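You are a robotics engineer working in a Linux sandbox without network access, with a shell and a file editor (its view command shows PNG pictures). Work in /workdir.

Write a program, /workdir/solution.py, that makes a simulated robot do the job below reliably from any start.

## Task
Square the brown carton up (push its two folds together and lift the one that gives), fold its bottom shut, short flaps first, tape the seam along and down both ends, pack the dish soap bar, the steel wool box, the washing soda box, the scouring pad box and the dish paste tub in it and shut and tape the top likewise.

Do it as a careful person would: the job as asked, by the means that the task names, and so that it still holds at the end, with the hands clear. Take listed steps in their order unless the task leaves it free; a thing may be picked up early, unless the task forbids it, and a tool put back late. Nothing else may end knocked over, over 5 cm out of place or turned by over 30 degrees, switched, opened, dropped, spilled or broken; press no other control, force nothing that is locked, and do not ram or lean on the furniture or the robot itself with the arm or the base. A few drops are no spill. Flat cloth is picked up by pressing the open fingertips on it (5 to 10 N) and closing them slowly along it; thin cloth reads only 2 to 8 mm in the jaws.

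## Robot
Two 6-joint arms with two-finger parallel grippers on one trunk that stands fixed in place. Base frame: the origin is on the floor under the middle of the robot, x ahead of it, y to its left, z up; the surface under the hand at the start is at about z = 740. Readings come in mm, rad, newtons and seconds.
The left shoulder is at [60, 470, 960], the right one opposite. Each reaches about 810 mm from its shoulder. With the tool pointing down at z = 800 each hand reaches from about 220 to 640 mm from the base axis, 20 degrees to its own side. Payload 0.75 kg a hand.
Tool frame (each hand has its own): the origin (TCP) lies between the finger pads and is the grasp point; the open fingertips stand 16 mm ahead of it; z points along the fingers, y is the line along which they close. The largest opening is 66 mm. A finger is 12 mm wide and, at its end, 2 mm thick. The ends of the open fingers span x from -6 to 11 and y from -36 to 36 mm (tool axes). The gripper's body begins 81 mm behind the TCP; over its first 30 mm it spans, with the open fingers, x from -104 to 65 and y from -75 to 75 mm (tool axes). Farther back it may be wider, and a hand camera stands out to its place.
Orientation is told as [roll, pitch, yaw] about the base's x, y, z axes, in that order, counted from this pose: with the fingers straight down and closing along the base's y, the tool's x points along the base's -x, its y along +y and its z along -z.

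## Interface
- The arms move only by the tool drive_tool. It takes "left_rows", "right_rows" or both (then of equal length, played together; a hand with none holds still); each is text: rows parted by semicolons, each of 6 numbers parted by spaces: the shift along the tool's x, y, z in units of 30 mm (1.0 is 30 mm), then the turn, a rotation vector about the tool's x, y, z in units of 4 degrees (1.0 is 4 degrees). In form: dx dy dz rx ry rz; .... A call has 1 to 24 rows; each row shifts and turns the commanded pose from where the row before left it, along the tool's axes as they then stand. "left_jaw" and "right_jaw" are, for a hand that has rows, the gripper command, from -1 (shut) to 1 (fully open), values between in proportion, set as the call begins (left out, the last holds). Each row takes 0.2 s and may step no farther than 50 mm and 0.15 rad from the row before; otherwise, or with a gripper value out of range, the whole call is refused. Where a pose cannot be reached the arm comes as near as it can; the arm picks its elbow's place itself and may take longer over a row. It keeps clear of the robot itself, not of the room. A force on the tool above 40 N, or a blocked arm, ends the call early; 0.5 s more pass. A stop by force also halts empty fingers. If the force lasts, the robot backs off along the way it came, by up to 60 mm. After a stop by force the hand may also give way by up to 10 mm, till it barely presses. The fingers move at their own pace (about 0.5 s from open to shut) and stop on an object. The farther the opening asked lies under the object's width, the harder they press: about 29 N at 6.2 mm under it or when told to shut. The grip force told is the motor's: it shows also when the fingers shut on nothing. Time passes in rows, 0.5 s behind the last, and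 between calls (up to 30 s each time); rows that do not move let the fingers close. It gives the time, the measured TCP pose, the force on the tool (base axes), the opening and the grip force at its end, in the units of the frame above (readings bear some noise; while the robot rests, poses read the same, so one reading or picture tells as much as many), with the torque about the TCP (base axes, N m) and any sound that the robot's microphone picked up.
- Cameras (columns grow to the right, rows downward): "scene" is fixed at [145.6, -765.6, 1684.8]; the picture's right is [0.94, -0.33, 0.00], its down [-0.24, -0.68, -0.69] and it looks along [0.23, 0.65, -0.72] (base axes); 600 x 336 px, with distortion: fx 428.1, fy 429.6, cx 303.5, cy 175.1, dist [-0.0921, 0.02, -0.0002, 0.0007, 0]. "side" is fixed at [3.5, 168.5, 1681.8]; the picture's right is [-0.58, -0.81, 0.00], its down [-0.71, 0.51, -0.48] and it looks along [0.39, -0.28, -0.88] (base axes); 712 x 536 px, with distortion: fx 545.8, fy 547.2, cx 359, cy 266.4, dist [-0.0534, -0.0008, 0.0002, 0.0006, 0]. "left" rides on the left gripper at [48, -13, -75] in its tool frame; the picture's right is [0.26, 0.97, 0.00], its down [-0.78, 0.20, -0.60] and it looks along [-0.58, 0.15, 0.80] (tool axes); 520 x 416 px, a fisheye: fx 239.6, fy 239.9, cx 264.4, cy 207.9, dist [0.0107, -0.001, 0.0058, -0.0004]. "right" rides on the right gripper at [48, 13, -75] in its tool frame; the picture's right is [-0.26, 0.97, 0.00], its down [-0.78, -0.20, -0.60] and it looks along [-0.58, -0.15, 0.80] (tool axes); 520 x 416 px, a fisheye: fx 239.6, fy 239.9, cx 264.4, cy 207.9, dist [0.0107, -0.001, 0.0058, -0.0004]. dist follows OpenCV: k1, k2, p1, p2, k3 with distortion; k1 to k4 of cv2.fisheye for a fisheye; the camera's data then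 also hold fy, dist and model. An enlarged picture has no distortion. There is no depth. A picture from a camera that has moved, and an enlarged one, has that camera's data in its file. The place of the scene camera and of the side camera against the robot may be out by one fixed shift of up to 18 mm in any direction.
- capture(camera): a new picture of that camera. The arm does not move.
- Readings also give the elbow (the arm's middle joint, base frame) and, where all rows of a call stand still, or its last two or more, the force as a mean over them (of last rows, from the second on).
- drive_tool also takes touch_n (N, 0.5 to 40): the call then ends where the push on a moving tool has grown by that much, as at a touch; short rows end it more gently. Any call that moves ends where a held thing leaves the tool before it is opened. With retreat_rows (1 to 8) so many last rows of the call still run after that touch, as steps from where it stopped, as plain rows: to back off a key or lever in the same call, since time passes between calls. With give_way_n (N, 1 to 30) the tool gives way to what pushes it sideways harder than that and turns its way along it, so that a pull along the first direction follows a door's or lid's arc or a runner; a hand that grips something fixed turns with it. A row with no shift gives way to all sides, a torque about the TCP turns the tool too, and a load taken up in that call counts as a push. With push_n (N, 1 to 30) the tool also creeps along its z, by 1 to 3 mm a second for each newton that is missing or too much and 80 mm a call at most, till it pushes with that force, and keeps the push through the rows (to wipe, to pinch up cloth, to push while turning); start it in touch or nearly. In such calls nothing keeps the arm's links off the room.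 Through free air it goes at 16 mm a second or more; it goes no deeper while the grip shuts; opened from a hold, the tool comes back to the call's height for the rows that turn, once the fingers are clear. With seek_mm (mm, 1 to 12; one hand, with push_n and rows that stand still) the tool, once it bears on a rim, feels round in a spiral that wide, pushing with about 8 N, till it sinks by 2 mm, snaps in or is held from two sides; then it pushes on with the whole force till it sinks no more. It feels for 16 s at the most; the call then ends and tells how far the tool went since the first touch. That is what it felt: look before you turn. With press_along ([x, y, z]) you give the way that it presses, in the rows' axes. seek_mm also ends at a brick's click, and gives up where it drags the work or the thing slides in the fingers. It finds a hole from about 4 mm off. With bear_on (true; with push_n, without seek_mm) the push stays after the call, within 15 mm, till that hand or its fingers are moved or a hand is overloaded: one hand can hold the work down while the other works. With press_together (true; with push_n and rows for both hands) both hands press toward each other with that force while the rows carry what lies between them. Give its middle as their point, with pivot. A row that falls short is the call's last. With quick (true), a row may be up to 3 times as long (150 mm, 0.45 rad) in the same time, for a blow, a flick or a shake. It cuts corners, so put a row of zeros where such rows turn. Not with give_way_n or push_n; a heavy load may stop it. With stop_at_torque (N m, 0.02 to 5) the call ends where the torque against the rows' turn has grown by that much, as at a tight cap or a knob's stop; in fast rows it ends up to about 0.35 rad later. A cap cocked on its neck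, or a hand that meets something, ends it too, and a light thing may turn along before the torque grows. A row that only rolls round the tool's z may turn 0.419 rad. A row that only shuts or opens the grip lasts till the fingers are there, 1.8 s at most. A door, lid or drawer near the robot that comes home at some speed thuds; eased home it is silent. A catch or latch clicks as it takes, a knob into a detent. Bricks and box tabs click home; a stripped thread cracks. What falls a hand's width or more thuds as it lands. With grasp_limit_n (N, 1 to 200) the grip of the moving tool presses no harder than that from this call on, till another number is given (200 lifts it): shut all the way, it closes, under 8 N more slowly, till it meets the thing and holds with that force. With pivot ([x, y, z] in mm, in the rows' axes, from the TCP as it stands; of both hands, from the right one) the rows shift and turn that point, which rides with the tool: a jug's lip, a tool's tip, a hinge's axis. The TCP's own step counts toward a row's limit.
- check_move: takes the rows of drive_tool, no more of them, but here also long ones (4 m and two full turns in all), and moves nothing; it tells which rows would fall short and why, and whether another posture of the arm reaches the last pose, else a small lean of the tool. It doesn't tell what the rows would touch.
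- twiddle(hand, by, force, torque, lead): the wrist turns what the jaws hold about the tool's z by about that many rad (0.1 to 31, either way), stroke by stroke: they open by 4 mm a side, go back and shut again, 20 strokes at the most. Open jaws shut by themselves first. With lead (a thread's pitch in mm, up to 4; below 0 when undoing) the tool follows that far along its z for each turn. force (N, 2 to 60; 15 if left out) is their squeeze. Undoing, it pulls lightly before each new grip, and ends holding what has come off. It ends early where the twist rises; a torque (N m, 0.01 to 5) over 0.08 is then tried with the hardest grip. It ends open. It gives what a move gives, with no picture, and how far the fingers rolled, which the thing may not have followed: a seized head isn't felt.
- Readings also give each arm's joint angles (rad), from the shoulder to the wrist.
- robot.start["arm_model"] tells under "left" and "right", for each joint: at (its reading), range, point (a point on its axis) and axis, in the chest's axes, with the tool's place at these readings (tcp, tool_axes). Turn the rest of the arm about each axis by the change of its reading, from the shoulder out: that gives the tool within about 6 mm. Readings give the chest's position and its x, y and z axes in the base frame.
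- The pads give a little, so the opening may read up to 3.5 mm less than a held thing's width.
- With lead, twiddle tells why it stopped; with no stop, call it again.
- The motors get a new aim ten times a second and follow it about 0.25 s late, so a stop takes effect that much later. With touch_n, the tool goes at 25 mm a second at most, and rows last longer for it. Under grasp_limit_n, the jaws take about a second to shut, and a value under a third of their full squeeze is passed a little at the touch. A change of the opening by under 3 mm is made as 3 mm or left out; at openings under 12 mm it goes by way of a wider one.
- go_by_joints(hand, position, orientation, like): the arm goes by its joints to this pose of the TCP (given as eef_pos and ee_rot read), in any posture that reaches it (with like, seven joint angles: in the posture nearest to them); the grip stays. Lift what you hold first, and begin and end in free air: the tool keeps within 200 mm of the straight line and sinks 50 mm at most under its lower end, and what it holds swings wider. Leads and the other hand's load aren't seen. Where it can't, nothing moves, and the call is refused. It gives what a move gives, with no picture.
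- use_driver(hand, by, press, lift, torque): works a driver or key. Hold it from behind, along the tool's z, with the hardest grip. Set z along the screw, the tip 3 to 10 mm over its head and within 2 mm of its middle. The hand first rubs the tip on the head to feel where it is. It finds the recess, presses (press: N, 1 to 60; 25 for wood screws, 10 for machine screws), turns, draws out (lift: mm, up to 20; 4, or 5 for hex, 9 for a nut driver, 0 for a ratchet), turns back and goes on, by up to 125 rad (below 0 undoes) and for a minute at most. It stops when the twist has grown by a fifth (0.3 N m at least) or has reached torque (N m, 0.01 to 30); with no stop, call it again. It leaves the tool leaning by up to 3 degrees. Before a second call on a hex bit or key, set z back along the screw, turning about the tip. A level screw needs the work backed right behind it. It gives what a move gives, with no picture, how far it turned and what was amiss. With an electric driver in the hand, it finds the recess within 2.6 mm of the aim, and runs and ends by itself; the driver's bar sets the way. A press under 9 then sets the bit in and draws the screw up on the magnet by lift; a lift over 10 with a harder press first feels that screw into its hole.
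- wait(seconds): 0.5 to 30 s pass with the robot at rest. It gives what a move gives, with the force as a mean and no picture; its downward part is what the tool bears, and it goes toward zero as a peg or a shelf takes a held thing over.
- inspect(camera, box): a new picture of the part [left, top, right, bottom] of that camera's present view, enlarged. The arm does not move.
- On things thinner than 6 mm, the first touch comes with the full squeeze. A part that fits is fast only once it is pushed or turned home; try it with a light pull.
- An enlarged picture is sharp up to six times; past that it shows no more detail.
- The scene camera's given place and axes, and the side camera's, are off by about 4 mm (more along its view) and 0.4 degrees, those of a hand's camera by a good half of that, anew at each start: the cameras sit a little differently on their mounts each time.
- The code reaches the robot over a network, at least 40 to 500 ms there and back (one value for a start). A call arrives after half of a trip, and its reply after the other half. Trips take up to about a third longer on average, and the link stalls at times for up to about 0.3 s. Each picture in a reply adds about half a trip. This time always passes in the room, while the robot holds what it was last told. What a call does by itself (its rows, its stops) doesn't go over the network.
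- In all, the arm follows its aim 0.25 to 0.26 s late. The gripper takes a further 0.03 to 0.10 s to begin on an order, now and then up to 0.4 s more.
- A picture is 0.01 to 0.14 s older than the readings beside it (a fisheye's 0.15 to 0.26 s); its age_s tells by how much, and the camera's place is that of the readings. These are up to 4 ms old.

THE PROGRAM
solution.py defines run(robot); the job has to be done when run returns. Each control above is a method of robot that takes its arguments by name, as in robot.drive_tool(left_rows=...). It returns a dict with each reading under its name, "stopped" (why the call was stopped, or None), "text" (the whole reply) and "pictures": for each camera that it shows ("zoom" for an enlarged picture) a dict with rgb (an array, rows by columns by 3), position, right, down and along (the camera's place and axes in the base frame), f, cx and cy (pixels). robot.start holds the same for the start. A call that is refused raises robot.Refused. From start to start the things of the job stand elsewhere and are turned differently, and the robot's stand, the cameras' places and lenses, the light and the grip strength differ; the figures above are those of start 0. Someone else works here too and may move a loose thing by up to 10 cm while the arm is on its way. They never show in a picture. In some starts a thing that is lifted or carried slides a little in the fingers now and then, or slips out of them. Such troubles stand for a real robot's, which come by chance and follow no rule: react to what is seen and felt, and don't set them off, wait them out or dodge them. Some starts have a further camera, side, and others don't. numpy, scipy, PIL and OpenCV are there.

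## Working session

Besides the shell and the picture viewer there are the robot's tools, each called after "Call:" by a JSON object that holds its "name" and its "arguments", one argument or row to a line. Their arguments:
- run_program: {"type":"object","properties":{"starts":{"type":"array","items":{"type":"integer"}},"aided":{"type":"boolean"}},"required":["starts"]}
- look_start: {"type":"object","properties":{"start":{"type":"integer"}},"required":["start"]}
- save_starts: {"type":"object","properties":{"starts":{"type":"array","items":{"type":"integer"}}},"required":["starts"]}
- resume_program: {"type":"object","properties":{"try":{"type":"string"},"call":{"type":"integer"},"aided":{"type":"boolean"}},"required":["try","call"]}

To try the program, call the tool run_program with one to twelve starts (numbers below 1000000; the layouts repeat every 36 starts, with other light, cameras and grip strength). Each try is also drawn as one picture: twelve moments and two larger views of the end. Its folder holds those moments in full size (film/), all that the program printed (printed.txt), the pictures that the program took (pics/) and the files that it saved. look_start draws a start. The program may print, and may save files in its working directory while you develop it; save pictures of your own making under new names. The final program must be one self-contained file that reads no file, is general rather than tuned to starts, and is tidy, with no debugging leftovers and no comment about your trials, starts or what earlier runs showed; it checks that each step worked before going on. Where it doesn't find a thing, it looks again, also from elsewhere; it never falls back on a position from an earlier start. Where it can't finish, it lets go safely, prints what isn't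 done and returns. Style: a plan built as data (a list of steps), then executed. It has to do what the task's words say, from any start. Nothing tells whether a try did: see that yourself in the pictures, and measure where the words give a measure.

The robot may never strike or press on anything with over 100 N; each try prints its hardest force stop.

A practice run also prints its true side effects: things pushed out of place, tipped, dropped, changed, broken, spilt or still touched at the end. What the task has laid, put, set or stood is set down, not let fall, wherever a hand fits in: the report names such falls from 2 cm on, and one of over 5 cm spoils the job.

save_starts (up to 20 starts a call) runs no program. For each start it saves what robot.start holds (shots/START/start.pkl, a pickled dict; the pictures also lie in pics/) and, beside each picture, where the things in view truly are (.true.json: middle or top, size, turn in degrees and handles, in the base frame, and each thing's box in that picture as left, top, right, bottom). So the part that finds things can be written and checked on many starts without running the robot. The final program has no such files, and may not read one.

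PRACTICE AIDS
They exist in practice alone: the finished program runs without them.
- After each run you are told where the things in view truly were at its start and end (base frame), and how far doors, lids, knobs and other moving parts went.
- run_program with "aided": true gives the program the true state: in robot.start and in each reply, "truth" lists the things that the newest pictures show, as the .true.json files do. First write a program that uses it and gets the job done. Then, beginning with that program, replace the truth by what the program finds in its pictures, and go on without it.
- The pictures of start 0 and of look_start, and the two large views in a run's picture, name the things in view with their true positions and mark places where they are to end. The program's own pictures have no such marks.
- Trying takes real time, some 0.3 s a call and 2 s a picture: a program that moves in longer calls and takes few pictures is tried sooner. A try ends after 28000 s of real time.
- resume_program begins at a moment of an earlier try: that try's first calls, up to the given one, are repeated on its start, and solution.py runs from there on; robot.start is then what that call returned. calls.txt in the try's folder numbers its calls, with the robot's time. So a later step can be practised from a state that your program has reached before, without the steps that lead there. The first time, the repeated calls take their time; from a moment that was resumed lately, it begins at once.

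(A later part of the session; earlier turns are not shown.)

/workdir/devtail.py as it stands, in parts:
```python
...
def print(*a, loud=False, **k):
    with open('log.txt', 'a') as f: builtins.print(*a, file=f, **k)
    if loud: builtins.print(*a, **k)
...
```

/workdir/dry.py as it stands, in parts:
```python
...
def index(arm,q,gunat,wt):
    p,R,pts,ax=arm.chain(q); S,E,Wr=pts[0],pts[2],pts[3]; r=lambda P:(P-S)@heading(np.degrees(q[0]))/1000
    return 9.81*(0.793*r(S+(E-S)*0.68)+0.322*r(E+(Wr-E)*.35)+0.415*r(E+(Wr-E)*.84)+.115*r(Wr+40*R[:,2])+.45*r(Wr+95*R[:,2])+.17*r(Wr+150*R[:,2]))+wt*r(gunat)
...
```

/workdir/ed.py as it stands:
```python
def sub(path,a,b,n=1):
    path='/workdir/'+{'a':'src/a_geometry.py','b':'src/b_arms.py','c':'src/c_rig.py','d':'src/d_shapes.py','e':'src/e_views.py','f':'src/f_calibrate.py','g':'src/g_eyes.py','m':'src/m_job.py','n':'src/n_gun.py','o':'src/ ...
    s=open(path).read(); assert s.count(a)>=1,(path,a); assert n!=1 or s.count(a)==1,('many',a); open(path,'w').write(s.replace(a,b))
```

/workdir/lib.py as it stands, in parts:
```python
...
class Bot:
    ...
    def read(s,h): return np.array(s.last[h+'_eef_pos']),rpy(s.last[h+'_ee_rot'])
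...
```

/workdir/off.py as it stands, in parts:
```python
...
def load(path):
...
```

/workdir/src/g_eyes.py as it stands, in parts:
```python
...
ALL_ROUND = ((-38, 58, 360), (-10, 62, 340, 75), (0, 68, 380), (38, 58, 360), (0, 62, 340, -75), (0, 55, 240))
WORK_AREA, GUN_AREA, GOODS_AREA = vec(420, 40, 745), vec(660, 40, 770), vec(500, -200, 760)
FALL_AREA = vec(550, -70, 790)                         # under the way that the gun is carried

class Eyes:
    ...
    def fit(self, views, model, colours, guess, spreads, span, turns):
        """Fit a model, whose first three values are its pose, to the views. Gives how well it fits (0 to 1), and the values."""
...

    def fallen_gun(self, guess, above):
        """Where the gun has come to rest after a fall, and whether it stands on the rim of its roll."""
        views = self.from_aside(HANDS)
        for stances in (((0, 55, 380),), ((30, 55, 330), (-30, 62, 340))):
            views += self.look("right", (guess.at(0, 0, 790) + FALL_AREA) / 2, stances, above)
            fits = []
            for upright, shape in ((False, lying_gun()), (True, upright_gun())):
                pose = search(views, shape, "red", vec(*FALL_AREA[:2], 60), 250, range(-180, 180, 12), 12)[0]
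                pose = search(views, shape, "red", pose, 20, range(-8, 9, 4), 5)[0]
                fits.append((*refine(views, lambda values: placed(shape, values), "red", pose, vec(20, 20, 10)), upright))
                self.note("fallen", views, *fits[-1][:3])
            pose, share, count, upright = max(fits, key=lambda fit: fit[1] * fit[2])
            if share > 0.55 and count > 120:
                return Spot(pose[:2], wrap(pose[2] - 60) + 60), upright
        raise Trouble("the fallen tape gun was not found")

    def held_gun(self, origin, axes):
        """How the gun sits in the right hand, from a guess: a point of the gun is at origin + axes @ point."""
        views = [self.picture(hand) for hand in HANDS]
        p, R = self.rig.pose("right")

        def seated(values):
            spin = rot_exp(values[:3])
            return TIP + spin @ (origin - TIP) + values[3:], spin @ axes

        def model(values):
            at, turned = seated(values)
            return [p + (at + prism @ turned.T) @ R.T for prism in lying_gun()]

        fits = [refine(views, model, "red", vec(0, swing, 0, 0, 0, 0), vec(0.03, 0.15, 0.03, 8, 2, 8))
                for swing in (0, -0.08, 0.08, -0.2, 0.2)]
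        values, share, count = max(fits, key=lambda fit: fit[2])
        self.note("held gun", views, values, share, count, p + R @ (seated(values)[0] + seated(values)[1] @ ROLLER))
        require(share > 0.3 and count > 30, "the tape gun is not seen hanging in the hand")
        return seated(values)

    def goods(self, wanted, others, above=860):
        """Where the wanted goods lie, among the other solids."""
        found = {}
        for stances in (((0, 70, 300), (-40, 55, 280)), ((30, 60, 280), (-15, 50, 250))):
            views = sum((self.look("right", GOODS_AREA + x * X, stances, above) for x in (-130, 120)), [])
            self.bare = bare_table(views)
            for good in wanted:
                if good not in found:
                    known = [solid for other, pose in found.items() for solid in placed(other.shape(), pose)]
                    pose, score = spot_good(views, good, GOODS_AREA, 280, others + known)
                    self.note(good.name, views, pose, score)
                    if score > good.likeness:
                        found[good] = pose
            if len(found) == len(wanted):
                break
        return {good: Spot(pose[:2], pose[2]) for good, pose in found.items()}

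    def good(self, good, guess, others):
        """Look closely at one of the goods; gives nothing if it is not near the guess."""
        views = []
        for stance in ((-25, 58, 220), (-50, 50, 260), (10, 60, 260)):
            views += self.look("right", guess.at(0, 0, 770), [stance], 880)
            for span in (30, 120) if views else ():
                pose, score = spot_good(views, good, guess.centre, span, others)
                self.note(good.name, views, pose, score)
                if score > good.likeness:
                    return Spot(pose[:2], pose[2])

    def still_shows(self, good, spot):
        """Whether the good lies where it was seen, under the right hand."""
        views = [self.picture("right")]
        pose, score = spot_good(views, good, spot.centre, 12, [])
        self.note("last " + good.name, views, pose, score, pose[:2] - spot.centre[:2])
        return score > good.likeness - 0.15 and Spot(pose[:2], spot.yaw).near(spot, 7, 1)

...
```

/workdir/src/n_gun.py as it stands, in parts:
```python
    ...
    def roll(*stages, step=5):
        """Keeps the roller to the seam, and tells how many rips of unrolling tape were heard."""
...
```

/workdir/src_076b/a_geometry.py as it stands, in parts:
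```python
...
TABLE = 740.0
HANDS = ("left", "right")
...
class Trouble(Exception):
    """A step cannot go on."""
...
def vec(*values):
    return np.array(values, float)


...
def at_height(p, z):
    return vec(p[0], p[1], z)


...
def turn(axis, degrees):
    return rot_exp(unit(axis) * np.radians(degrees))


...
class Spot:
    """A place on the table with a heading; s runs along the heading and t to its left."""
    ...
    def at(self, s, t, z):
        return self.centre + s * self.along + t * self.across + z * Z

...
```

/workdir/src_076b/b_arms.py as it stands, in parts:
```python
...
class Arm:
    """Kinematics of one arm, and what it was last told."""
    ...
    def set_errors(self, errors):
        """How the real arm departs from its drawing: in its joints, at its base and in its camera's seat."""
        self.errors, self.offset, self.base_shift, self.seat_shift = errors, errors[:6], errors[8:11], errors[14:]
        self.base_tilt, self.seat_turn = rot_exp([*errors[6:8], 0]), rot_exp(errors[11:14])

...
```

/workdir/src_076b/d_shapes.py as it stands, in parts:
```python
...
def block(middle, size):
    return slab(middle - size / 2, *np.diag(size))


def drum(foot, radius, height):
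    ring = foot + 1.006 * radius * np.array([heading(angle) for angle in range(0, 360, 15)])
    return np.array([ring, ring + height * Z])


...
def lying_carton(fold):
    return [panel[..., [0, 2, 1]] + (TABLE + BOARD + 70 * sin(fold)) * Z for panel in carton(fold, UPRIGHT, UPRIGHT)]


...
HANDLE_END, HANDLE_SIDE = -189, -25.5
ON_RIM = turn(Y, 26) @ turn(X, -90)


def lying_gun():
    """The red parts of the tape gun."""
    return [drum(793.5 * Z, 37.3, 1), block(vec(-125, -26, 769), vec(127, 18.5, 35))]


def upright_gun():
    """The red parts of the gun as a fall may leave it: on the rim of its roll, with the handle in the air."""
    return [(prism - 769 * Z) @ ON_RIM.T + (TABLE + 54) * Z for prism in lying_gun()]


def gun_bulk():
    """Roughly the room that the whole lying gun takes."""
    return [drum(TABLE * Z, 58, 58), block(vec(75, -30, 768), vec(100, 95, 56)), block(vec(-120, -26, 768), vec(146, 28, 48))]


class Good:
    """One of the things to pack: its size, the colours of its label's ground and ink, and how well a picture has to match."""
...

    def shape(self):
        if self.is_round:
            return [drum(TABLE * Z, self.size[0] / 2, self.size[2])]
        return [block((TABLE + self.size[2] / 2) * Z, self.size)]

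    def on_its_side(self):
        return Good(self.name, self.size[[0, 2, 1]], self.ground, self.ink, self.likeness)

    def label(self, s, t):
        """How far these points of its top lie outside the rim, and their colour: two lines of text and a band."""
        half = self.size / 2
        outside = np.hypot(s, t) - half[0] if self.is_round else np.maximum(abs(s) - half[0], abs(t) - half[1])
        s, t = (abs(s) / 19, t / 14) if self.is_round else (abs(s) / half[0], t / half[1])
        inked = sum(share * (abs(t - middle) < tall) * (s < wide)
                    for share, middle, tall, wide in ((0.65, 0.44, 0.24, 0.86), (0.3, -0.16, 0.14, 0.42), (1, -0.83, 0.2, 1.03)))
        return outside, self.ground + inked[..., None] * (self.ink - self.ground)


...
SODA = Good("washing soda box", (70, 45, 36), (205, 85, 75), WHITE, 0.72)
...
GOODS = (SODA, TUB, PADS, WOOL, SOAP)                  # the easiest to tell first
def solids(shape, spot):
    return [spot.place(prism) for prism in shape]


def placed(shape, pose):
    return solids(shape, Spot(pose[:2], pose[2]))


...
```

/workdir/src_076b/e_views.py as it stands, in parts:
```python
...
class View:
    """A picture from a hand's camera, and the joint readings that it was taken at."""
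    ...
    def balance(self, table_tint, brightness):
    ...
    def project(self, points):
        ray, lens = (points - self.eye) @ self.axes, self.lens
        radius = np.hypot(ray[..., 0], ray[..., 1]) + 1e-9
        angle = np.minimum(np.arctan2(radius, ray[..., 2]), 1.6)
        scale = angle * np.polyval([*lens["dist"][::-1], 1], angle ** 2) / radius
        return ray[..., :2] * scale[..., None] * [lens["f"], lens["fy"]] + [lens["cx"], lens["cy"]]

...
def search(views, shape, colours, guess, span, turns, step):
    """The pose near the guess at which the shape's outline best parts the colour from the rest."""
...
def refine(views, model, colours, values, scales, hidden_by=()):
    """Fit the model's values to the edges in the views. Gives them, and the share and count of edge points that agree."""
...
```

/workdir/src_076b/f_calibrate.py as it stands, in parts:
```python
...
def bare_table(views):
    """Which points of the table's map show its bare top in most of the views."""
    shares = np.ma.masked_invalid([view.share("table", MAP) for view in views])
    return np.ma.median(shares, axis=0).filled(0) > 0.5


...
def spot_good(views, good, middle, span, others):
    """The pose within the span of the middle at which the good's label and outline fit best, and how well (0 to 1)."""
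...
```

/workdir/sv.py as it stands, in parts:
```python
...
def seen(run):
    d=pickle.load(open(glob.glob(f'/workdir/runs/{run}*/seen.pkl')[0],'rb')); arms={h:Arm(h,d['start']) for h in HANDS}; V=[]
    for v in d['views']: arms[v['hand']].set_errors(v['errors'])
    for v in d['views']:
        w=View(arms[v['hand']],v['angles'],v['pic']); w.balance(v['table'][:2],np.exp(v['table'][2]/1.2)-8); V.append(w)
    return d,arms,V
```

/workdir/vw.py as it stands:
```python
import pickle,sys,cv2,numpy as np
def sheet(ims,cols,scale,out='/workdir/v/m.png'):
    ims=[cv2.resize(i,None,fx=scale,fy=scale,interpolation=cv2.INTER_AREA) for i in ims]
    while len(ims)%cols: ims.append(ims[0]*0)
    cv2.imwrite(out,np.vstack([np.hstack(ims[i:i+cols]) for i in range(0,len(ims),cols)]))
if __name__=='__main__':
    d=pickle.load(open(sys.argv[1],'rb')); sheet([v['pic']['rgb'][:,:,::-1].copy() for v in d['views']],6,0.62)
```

View /workdir/v/a.png

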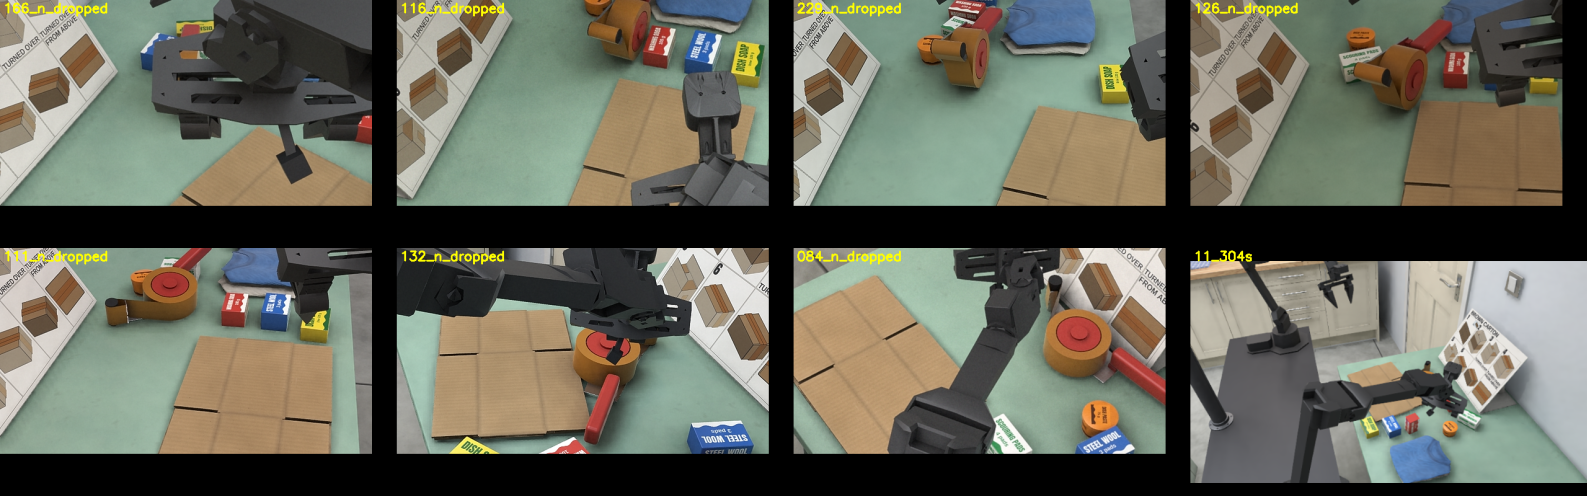

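```bash
cd /workdir && sed -n 30,82p src/f_calibrate.py; python3 - <<'EOF'
exec(open('/workdir/sv.py').read())
d,arms,V=seen('077_start8')
idx=sorted({i for t,n,vs,f in d['finds'] if 104<=n<=124 for i in vs}); ims=[]
for i in idx[:12]:
    v=V[i]; u=v.project(vec(488,-172,775)[None])[0].astype(int); im=np.pad(v.lens['rgb'],((100,100),(100,100),(0,0)))
    ims.append(cv2.resize(im[u[1]+40:u[1]+160,u[0]+40:u[0]+160,::-1],None,fx=2.2,fy=2.2,interpolation=cv2.INTER_CUBIC))
ims+=[ims[0]*0]*(12-len(ims))
cv2.imwrite('v/a.png',np.vstack([np.hstack(ims[:6]),np.hstack(ims[6:])]))
EOF
```

```text
        matched = [(view, k, *match(view, bodies, things[k][1], reach)) for k, bodies in enumerate(unpack(values)) for view in views]
        values = adjust(errors, values, scales, reach / 3, prior)
    tally = np.zeros((len(things), 2))
    corners = [corners_of(bodies) for bodies in unpack(values)]
    for view, k, matches, count in matched:
        tally[k] += (abs(misses(view, corners[k], matches)) < 2.5).sum(), count + 1
    return values[34:].reshape(-1, 3), (tally[:, 0] / tally[:, 1]).min()


def bare_table(views):
    """Which points of the table's map show its bare top in most of the views."""
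    shares = np.ma.masked_invalid([view.share("table", MAP) for view in views])
    return np.ma.median(shares, axis=0).filled(0) > 0.5


def blurred(image):
    return cv2.GaussianBlur(image, (0, 0), 0.7)


def label_match(image, good, yaw):
    """How well the good's label, turned so, matches at each place of a top view with pixels of 3 mm."""
    x, y = np.meshgrid(np.arange(-51, 52, 3.0), np.arange(-51, 52, 3.0))
    outside, colour = good.label(x * cos(yaw) + y * sin(yaw), y * cos(yaw) - x * sin(yaw))
    window = (outside < 4 * good.is_round).astype(np.float32)
    pattern = blurred((shades(colour) - shades(TABLE_COLOUR)) * (outside < 0)[..., None])
    pattern = ((pattern - pattern[window > 0].mean(0) / 2) * window[..., None]).astype(np.float32)
    sums = cv2.filter2D(image, -1, window)[17:-17, 17:-17]
    level = sums / window.sum() / 2
    power = cv2.matchTemplate((image ** 2).sum(2), window, cv2.TM_CCORR) - 1.5 * (level * sums).sum(2)
    product = cv2.matchTemplate(image, pattern, cv2.TM_CCORR) - level @ pattern.sum((0, 1))
    return product / np.sqrt((abs(power) + 0.5) * (pattern ** 2).sum())


def spot_good(views, good, middle, span, others):
    """The pose within the span of the middle at which the good's label and outline fit best, and how well (0 to 1)."""
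    xs, ys = (np.arange(m - span - 51, m + span + 52, 3.0) for m in middle[:2])
    grid = np.stack(np.meshgrid(xs, ys, TABLE + good.size[2]), -1)[:, :, 0]
    layers = np.array([view.shades_at(grid) for view in views])
    for view, layer in zip(views, layers):
        layer[struck(others, view.eye, grid.reshape(-1, 3), 1).reshape(grid.shape[:2])] = np.nan
    image = blurred(np.ma.median(np.ma.masked_invalid(layers), axis=0).filled(0).astype(np.float32))
    scores = np.array([label_match(image, good, yaw) for yaw in range(0, 360, 10)])
    fits, grid = [], grid[17:-17, 17:-17]
    scores[:, covered(others, grid)] = -1
    for _ in range(2 + span // 35):
        turned, row, column = np.unravel_index(scores.argmax(), scores.shape)
        place = grid[row, column]
        nearest = sorted(views, key=lambda view: np.linalg.norm(view.eye - place))[:4]
        pose, share, count = refine(nearest, lambda values: placed(good.shape(), values), "not table",
                                    vec(*place[:2], 10 * turned), vec(4, 4, 6), others)
        fits.append(((2 * scores.max() + share * min(1, count / 40)) / 3, *pose))
        scores[:, np.linalg.norm(grid - place, axis=2) < 35] = -1
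    return vec(*max(fits)[1:]), max(fits)[0]
```

View /workdir/v/a.png

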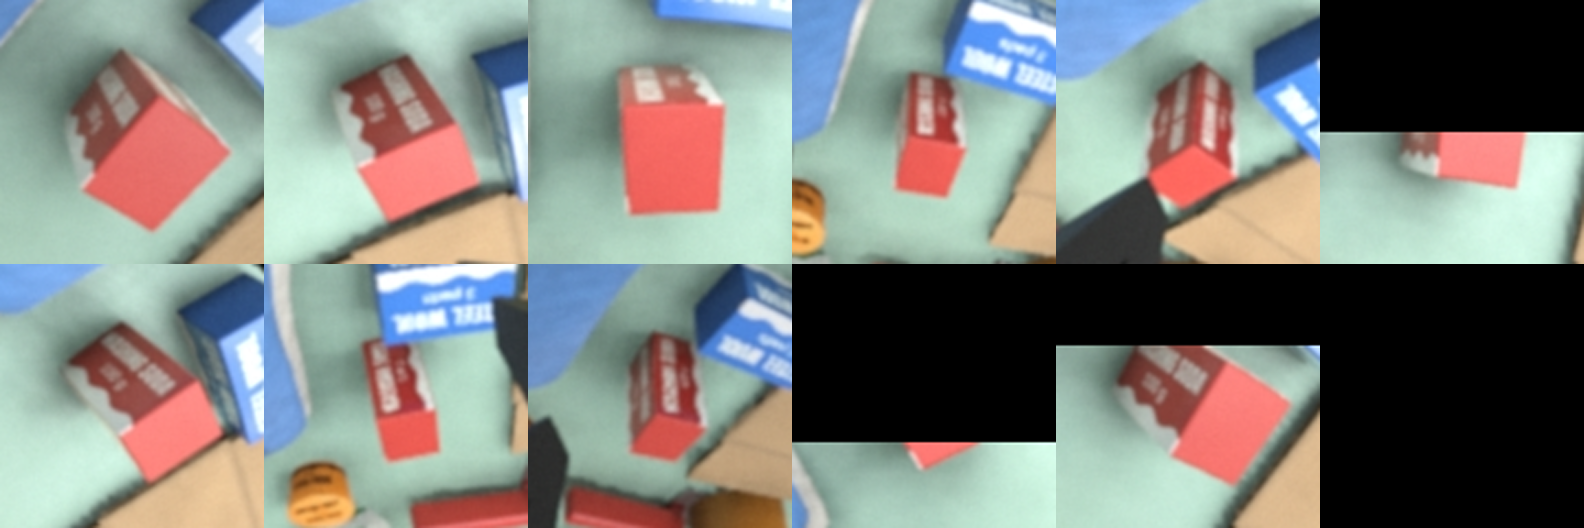

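```bash
cd /workdir && python3 -c "
import cv2,glob
im=cv2.imread('runs/077_start8/film.png'); print(im.shape); print(glob.glob('runs/077_start8/film/*')[-4:])
h=im.shape[0]; cv2.imwrite('v/a.png',im[int(h*.55):])"; grep -n "slip\|left the\|no longer" runs/07[0-6]*/log.txt | cut -c1-170 | head -30
```

```text
(1000, 1280, 3)
['runs/077_start8/film/00_0s.png', 'runs/077_start8/film/11_304s.png', 'runs/077_start8/film/01_18s.png', 'runs/077_start8/film/02_31s.png']
runs/071_start32/log.txt:214:  [540] the left wrist leant on something, up to 17 N | heard: thud, thud, thud | hardest press of base, trunk or arm so far: 50 N | stopped 
runs/073_start904/log.txt:111:  [331] stopped in row 5 (right hand): the held thing left the tool; the commanded pose is now the measured one
runs/073_start904/log.txt:112:TROUBLE in 15 pack the scouring pad box at the right end : a move was stopped: stopped in row 5 (right hand): the held thing left the tool; 
runs/073_start904/log.txt:114:Could not pack the scouring pad box at the right end: a move was stopped: stopped in row 5 (right hand): the held thing left the tool; the c
runs/076_start1050/log.txt:123:  [391] stopped in row 6 (right hand): the held thing left the tool; the commanded pose is now the measured one
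runs/076_start1050/log.txt:124:TROUBLE in 15 pack the scouring pad box at the right end : a move was stopped: stopped in row 6 (right hand): the held thing left the tool;
runs/076_start1050/log.txt:126:Could not pack the scouring pad box at the right end: a move was stopped: stopped in row 6 (right hand): the held thing left the tool; the 
runs/076_start1050/log.txt:275:  [729] stopped in row 16 (right hand): the held thing left the tool; the commanded pose is now the measured one
runs/076_start1050/log.txt:276:TROUBLE in 25 lay the tape gun down after the top : a move was stopped: stopped in row 16 (right hand): the held thing left the tool; the c
runs/076_start1050/log.txt:278:Could not lay the tape gun down after the top: a move was stopped: stopped in row 16 (right hand): the held thing left the tool; the comman
runs/076_start1241/log.txt:47:  [196] stopped in row 9 (right hand): the held thing left the tool; the commanded pose is now the measured one
runs/076_start1241/log.txt:48:TROUBLE in 8 take the tape gun for the bottom : a move was stopped: stopped in row 9 (right hand): the held thing left the tool; the command
runs/076_start1241/log.txt:50:Could not take the tape gun for the bottom: a move was stopped: stopped in row 9 (right hand): the held thing left the tool; the commanded p
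runs/076_start1395/log.txt:208:  [556] stopped in row 17 (right hand): the held thing left the tool; the commanded pose is now the measured one
runs/076_start1395/log.txt:209:TROUBLE in 25 lay the tape gun down after the top : a move was stopped: stopped in row 17 (right hand): the held thing left the tool; the c
runs/076_start1395/log.txt:211:Could not lay the tape gun down after the top: a move was stopped: stopped in row 17 (right hand): the held thing left the tool; the comman
```

View /workdir/v/a.png

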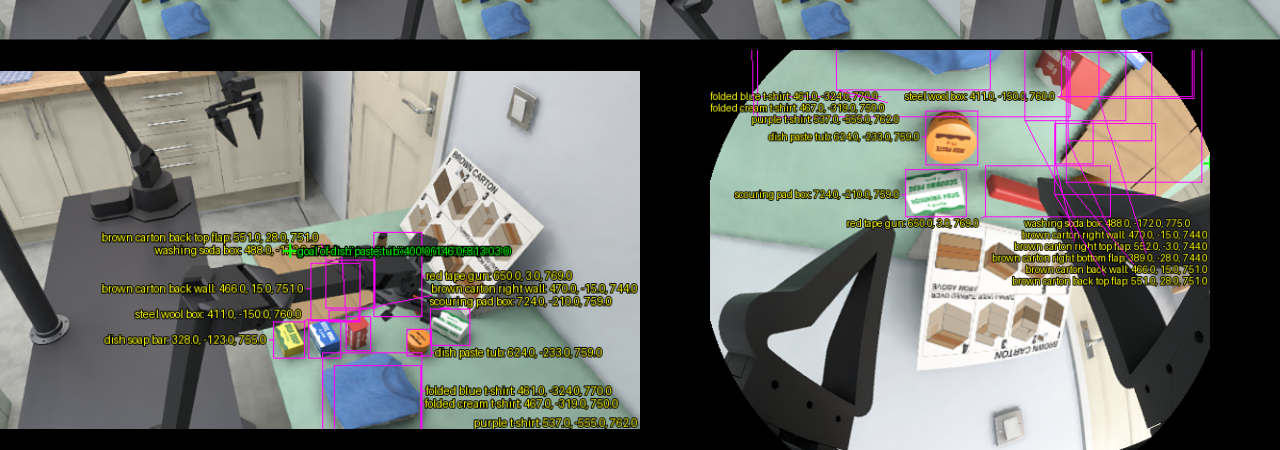

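```bash
cd /workdir && cat > e3.py <<'EOF'
from ed import sub
import re
sub('d','''ON_RIM = turn(Y, 26) @ turn(X, -90)
''','''FALLS = ((769, 0, 0), (779, 12, 0), (794, 26, -90), (794, -9, -90), (794, -21, -90))   # on its side, or on the rim of its roll
''')
sub('d','''def upright_gun():
    """The red parts of the gun as a fall may leave it: on the rim of its roll, with the handle in the air."""
    return [(prism - 769 * Z) @ ON_RIM.T + (TABLE + 54) * Z for prism in lying_gun()]
''','''def tilted_gun(height, pitch, roll):
    """The red parts of the gun as a fall may leave it, with the middle of its roll at that height."""
    return [(prism - 769 * Z) @ (turn(Y, pitch) @ turn(X, roll)).T + height * Z for prism in lying_gun()]
''')
sub('d','''    def shape(self):
        if self.is_round:
            return [drum(TABLE * Z, self.size[0] / 2, self.size[2])]
        return [block((TABLE + self.size[2] / 2) * Z, self.size)]

    def on_its_side(self):
        return Good(self.name, self.size[[0, 2, 1]], self.ground, self.ink, self.likeness)
''','''    def shape(self):
        length, width, height = self.size
        if not self.is_round:
            return [block((TABLE + height / 2) * Z, self.size)]
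        if width < length:
            return [drum(-width / 2 * Z, length / 2, width)[..., [0, 2, 1]] + (TABLE + height / 2) * Z]
        return [drum(TABLE * Z, length / 2, height)]

    def faces(self):
        """How it may look after a fall: as before, bottom up, on a long side, or on an end."""
        looks = (((0, 1, 2), False), ((0, 2, 1), not self.is_round), ((1, 2, 0), False))[:3 - self.is_round]
        return [self] + [Good(self.name, self.size[list(order)], self.ground, self.ink if printed else self.ground,
                              self.likeness if printed else 0.75, self.is_round) for order, printed in looks]
''')
sub('d','''        outside = np.hypot(s, t) - half[0] if self.is_round else np.maximum(abs(s) - half[0], abs(t) - half[1])
''','''        outside = np.hypot(s, t) - half[0] if half[0] == half[1] else np.maximum(abs(s) - half[0], abs(t) - half[1])
''')
sub('f','''    window = (outside < 4 * good.is_round).astype(np.float32)''','''    window = (outside < 4 * (good.is_round or (good.ink == good.ground).all())).astype(np.float32)''')
s=open('src/g_eyes.py').read()
a=s.index('    def fallen_gun('); b=s.index('    def held_gun(')
s=s[:a]+'''    def fallen_gun(self, guess, above):
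        """Where the gun has come to rest after a fall, and its height, pitch and roll."""
        views = self.from_aside(HANDS)
        for stances in (((0, 55, 380), (30, 55, 330)), ((-30, 62, 340), (15, 45, 280))):
            views += self.look("right", (guess.at(0, 0, 790) + FALL_AREA) / 2, stances, above)
            fits = []
            for fall in FALLS:
                pose = search(views, tilted_gun(*fall), "red", vec(*FALL_AREA[:2], 65), 260, range(-72, 73, 12), 12)[0]
                pose = search(views, tilted_gun(*fall), "red", pose, 20, range(-8, 9, 4), 5)[0]
                fits.append(refine(views, lambda values: placed(tilted_gun(*values[3:]), values[:3]), "red",
                                   np.r_[pose, fall], vec(20, 20, 10, 5, 6, 8)))
                self.note("fallen", views, *fits[-1])
            values, share, count = max(fits, key=lambda fit: fit[1] * fit[2])
            if share > 0.55 and count > 120:
                return Spot(values[:2], values[2]), *values[3:]
        raise Trouble("the fallen tape gun was not found")

'''+s[b:]
open('src/g_eyes.py','w').write(s)
sub('g','FALL_AREA = vec(550, -70, 790) ','FALL_AREA = vec(560, -120, 790)')
sub('g','''    def goods(self, wanted, others, above=860):
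        """Where the wanted goods lie, among the other solids."""
        found = {}
        for stances in (((0, 70, 300), (-40, 55, 280)), ((30, 60, 280), (-15, 50, 250))):
            views = sum((self.look("right", GOODS_AREA + x * X, stances, above) for x in (-130, 120)), [])
            self.bare = bare_table(views)
''','''    def over_goods(self, stances, above):
        views = sum((self.look("right", GOODS_AREA + x * X, stances, above) for x in (-130, 120)), [])
        self.bare = bare_table(views)
        return views

    def goods(self, wanted, others, above):
        """Where the wanted goods lie, among the other solids."""
        found = {}
        for stances in OVERVIEWS:
            views = self.over_goods(stances, above)
''')
sub('g','''        for stance in ((-25, 58, 220), (-50, 50, 260), (10, 60, 260)):
''','''        for stance in CLOSE_UP:
''')
sub('g','''WORK_AREA, GUN_AREA''','''OVERVIEWS = (((0, 70, 300), (-40, 55, 280)), ((30, 60, 280), (-15, 50, 250)))
CLOSE_UP = ((-25, 58, 220), (-50, 50, 260), (10, 60, 260))
WORK_AREA, GUN_AREA''')
sub('g','''    def still_shows(self, good, spot):''','''    def fallen_good(self, good, others, above):
        """Which face a good shows that may have fallen, and where it lies; gives nothing if it is not on the table."""
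        def best(views, middle, span):
            fits = [(*spot_good(views, face, middle, span, others), face) for face in good.faces()]
            self.note("fallen " + good.name, views, *[np.r_[pose, score] for pose, score, _ in fits])
            return max(fits, key=lambda fit: fit[1] - fit[2].likeness / 2)

        for stances in OVERVIEWS:
            views = self.over_goods(stances, above)
            place = at_height(best(views, GOODS_AREA, 280)[0], 780)
            pose, score, face = best(views + self.look("right", place, CLOSE_UP, above), place, 40)
            if score > face.likeness:
                return face, Spot(pose[:2], pose[2])

    def still_shows(self, good, spot):''')
EOF
python3 e3.py && cat > x.py <<'EOF'
exec(open('/workdir/sv.py').read())
import time
class E(Eyes):
    def __init__(s,vs,k=2): s.vs=vs; s.k=k
    def from_aside(s,h): return s.vs[:2]
    def look(s,*a): s.k+=2; return s.vs[s.k-2:s.k]
    def note(s,tag,views,*f): print('   ',tag,*[np.round(x,2) for x in f]) if VERB else None
VERB='-v' in sys.argv
for run,lo,hi in (('076_start1395',573,589),('076_start1050',746,762),('077_start30',135,139),('077_start31',171,175),('077_start35',139,139),('077_start3/',116,120),('077_start20',121,125),('077_start12',234,238),('077_start26',131,135),('077_start12',151,151)):
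    d,arms,V=seen(run if run[-1]!='/' else '077_start[3]' ) if 0 else (None,None,None)
    d=pickle.load(open(f'/workdir/runs/{run}/seen.pkl','rb')); arms={h:Arm(h,d['start']) for h in HANDS}
    for v in d['views']: arms[v['hand']].set_errors(v['errors'])
    idx=sorted({i for t,n,vs,f in d['finds'] if lo<=n<=hi for i in vs}); vs=[]
    for i in idx:
        v=d['views'][i]; w=View(arms[v['hand']],v['angles'],v['pic']); w.balance(v['table'][:2],np.exp(v['table'][2]/1.2)-8); vs.append(w)
    if run[:3]=='076': vs=vs[:2]+vs[6:]
    t=time.time()
    try: sp,*r=E(vs).fallen_gun(Spot(vec(600,-30,0),62),960); print(run,sp.centre.round(),round(sp.yaw),np.round(r),round(time.time()-t))
    except Trouble as e: print(run,e)
EOF
python3 x.py -v 2>&1 | cut -c1-120
```

```text
    fallen [544.6 -98.4  48.3 768.8   0.4   0.8] 0.1 38
    fallen [ 517.1 -237.1   53.5  778.2   15.9    0. ] 0.29 55
    fallen [ 503.8 -172.4   44.   793.    26.   -88.5] 0.65 162
    fallen [474.5 -33.1  95.7 793.6 -11.1 -90.9] 0.11 37
    fallen [441.6 -49.4 120.1 795.4 -19.6 -91.5] 0.15 44
076_start1395 [ 504. -172.    0.] 44 [793.  26. -88.] 7
    fallen [593.7  53.1  25.5 768.5   1.3  -1.3] 0.1 44
    fallen [431.8 103.6 106.8 780.6  17.4   3.5] 0.08 36
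    fallen [531.8  -8.4  51.7 791.5  25.9 -93.7] 0.65 213
    fallen [583.5  20.8  32.8 795.2  -7.1 -91.1] 0.12 47
    fallen [600.5  22.   22.8 794.7 -19.6 -91.4] 0.11 49
076_start1050 [532.  -8.   0.] 52 [792.  26. -94.] 7
    fallen [587.9  73.8  64.2 768.4  -0.8  -1.2] 0.97 458
    fallen [587.6  73.6  64.1 768.7  -0.5  -1.1] 0.97 458
    fallen [602.1  59.8  45.1 796.1  26.2 -97.1] 0.29 119
    fallen [583.8  64.   69.2 787.8 -14.7 -82.6] 0.3 139
    fallen [606.   65.3  70.7 785.6 -21.7 -91.5] 0.38 174
077_start30 [588.  74.   0.] 64 [768.  -1.  -1.] 7
    fallen [ 589.2 -134.2  100.7  767.6    6.4   -5.7] 0.41 184
    fallen [504.4 -70.2 116.9 778.4  12.6   0.4] 0.23 109
    fallen [ 618.  -155.4   58.4  788.3   23.3  -85.3] 0.22 100
    fallen [ 593.4 -131.3  109.5  793.2  -12.6  -91. ] 0.83 350
    fallen [ 593.3 -131.3  109.7  793.4  -13.   -91.1] 0.82 350
077_start31 [ 593. -131.    0.] 110 [793. -13. -91.] 7
    fallen [604.1 -73.   49.4 771.9  -1.2   2.9] 0.98 347
    fallen [603.8 -73.2  49.4 772.3  -1.1   2.9] 0.99 349
    fallen [601.9 -69.6  40.6 799.3  24.9 -84.3] 0.23 81
    fallen [636.6  12.2  65.3 793.8 -13.9 -89.2] 0.22 78
    fallen [618.4 -83.6  55.8 789.4 -20.3 -92.1] 0.36 123
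077_start35 [604. -73.   0.] 49 [772.  -1.   3.] 5
    fallen [ 614.6 -171.5   87.9  771.5    4.7   -0.1] 0.18 82
    fallen [ 625.2 -169.2   77.1  778.    10.9    4. ] 0.22 98
    fallen [ 608.4 -215.6   53.5  794.5   25.8  -83.5] 0.13 59
    fallen [ 620.9 -265.5   83.   787.9   -4.9  -81. ] 0.41 159
    fallen [ 609.7 -268.2   95.2  795.4  -14.   -86.5] 0.37 140
    fallen [ 622.9 -170.2   84.9  772.4    4.8    1.5] 0.18 95
    fallen [ 627.  -169.2   75.8  778.    11.5    6.2] 0.2 106
    fallen [ 615.5 -203.8   64.5  793.3   20.1  -94.3] 0.13 64
    fallen [ 617.5 -169.7   92.8  791.3   -7.   -93.5] 0.2 105
    fallen [ 600.8 -172.7  105.6  792.5  -15.2  -91.8] 0.2 101
077_start3/ the fallen tape gun was not found
    fallen [ 500.1 -164.7  103.8  770.4    5.1    4. ] 0.24 105
    fallen [ 505.7 -162.    97.5  780.     9.6   -0.8] 0.25 118
    fallen [ 529.5 -148.9   65.8  793.1   24.6  -87.7] 0.12 49
    fallen [ 498.2 -165.   115.4  795.    -8.9  -90.8] 0.3 119
    fallen [ 519.9 -152.7   99.3  794.6  -15.8  -92. ] 0.22 91
    fallen [ 500.1 -164.7  103.8  770.4    5.1    4. ] 0.22 105
    fallen [ 505.7 -162.    97.5  780.     9.6   -0.8] 0.23 118
    fallen [ 529.5 -148.9   65.8  793.1   24.6  -87.7] 0.11 49
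    fallen [ 498.2 -165.   115.4  795.    -8.9  -90.8] 0.3 119
    fallen [ 519.9 -152.7   99.3  794.6  -15.8  -92. ] 0.21 91
077_start20 the fallen tape gun was not found
    fallen [ 556.3 -109.5   94.4  772.3    8.5    2.8] 0.22 100
    fallen [ 558.8 -106.6   90.8  779.1    9.4    3.5] 0.22 102
    fallen [ 583.  -129.2   46.   791.3   29.5  -90.9] 0.11 50
    fallen [ 607.1 -201.5   82.4  794.   -12.6  -91. ] 0.88 348
    fallen [ 549.9 -107.1  110.9  793.3  -15.2  -92.8] 0.28 124
077_start12 [ 607. -201.    0.] 82 [794. -13. -91.] 8
    fallen [ 540.2 -121.4   67.5  771.4    8.4   -1.4] 0.4 182
    fallen [ 544.4 -120.3   64.6  780.5    8.4    3.6] 0.43 194
    fallen [538.9 -84.8  55.4 794.6  26.4 -92.7] 0.13 55
    fallen [ 550.3 -121.5   74.2  794.1   -9.2  -90.6] 0.9 381
    fallen [ 499.7 -167.1  103.1  795.3  -20.1  -97.9] 0.26 94
077_start26 [ 550. -122.    0.] 74 [794.  -9. -91.] 7
    fallen [595.1 -45.6  56.3 768.7  -0.6  -1.2] 0.97 347
    fallen [594.8 -45.8  56.1 769.4  -0.4  -1.2] 0.97 347
    fallen [593.3 -39.8  45.2 798.8  22.6 -83.7] 0.27 94
    fallen [612.7  44.3  73.7 791.  -13.2 -90.6] 0.2 68
    fallen [614.7 -57.7  61.5 790.4 -20.6 -97.4] 0.38 133
077_start12 [595. -46.   0.] 56 [769.  -1.  -1.] 5
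```

```bash
cd /workdir && cat > y.py <<'EOF'
exec(open('/workdir/off.py').read())
np.set_printoptions(precision=2,suppress=True,linewidth=200)
def load(run):
    d=pickle.load(open(f'/workdir/runs/{run}/seen.pkl','rb')); arms={h:Arm(h,d['start']) for h in HANDS}
    for v in d['views']: arms[v['hand']].set_errors(v['errors'])
    def V(i):
        v=d['views'][i]; w=View(arms[v['hand']],v['angles'],v['pic']); w.balance(v['table'][:2],np.exp(v['table'][2]/1.2)-8); return w
    return d,V
def show(tag,views,good,mid,span,others):
    fits=[(*spot_good(views,f,mid,span,others),f) for f in good.faces()]; b=max(range(len(fits)),key=lambda k:fits[k][1]-fits[k][2].likeness/2)
    print(tag,good.name.split()[1],'best',b,*[f'{np.int32(p)}{s:.2f}' for p,s,f in fits]); return fits[b][0]
if __name__=='__main__':
  if len(sys.argv)<2:
    d,V=load('077_start8'); F={(t,n):(vs,f) for t,n,vs,f in d['finds']}
    others=[b for g in GOODS if g is not SODA for b in placed(g.shape(),F[g.name,116][1][0])]+placed(gun_bulk(),[636,41,92])+placed(lying_carton(2),[455,84,99])
    for n in (116,124):
        wide=[V(i) for i in F['washing soda box',n][0]]; p=show('wide',wide,SODA,GOODS_AREA,280,others)
        show('close',wide+[V(i) for i in F['washing soda box',108][0]],SODA,p,40,others)
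  for run in sys.argv[1:]:
    d,V=load(run); names=[g.name for g in GOODS]; first={}
    for t,n,vs,f in d['finds']:
        if t in names and len(vs)>=4: first.setdefault(t,(vs,f))
    sv=next(f for t,n,vs,f in d['finds'] if t=='survey')[2]; wide=[V(i) for i in first[SODA.name][0]]
    for g in GOODS:
        others=[b for o in GOODS if o is not g for b in placed(o.shape(),first[o.name][1][0])]+placed(gun_bulk(),sv[1])+placed(lying_carton(2),sv[0])
        p=show(run+f' true{np.int32(first[g.name][1][0])}',wide,g,GOODS_AREA,280,others)
EOF
python3 y.py; python3 y.py 077_start3 077_start31 077_start26 2>&1 | cut -c4-150
```

```text
wide soda best 3 [ 253 -114   90]0.60 [ 486 -172   45]0.61 [ 257 -116   89]0.62 [ 482 -174  148]0.73
close soda best 3 [ 495 -170   75]0.48 [ 489 -164   57]0.62 [ 492 -174   74]0.50 [ 486 -171   11]0.88
wide soda best 3 [251 -89  89]0.59 [ 494 -165   37]0.64 [255 -95  90]0.59 [ 485 -170   10]0.91
close soda best 3 [ 491 -166   75]0.50 [ 488 -165   41]0.58 [ 480 -164  222]0.49 [ 486 -171   11]0.92
_start3 true[ 501 -257  271] soda best 0 [ 501 -257  271]0.94 [ 502 -257  271]0.79 [ 499 -257  268]0.81 [ 475 -268   88]0.65
_start3 true[ 708 -335   19] paste best 0 [ 708 -335   19]0.85 [ 708 -335    0]0.85 [ 686 -334    1]0.64
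_start3 true[ 591 -248   71] pad best 0 [ 591 -248   71]0.86 [ 591 -248   71]0.64 [ 591 -248   71]0.59 [ 737 -100   89]0.53
_start3 true[ 420 -256  266] wool best 0 [ 420 -256  266]0.91 [ 405 -476    1]0.65 [ 418 -256  267]0.82 [ 408 -268  265]0.61
_start3 true[ 342 -231  266] soap best 0 [ 342 -231  266]0.72 [ 342 -231   85]0.64 [ 349 -248   85]0.46 [ 337 -255  176]0.54
_start31 true[ 362 -150  156] soda best 0 [ 362 -150  156]0.90 [ 362 -151  156]0.76 [ 361 -152  155]0.83 [571  51 162]0.62
_start31 true[ 612 -131  200] paste best 0 [ 612 -131  200]0.77 [ 611 -131    0]0.75 [ 591 -140   89]0.64
_start31 true[ 599 -247  324] pad best 0 [ 599 -247  324]0.76 [751  30  69]0.56 [ 596 -249  324]0.66 [649  11  91]0.54
_start31 true[ 688 -238   90] wool best 0 [ 688 -238   90]0.89 [ 342 -290   86]0.66 [ 685 -239   89]0.80 [ 338 -361   94]0.64
_start31 true[ 509 -147   90] soap best 0 [ 509 -147   90]0.91 [ 509 -147   90]0.78 [ 499 -160   90]0.58 [ 459 -190   10]0.49
_start26 true[ 462 -200  272] soda best 0 [ 462 -200  272]0.96 [ 462 -200   92]0.75 [ 459 -200  272]0.82 [ 778 -186    8]0.58
_start26 true[ 662 -274  190] paste best 0 [ 662 -274  190]0.83 [ 662 -274    0]0.81 [ 646 -278   32]0.72
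_start26 true[ 542 -198  269] pad best 0 [ 542 -198  269]0.76 [ 542 -198   89]0.59 [ 529 -203  271]0.50 [655  32  89]0.52
_start26 true[ 380 -201  268] wool best 0 [ 380 -201  268]0.92 [ 368 -423    2]0.65 [ 378 -202  272]0.78 [ 351 -405    2]0.65
_start26 true[ 298 -202  273] soap best 0 [ 298 -202  273]0.68 [ 298 -202   93]0.62 [ 306 -202   91]0.53 [ 302 -220  101]0.52
```

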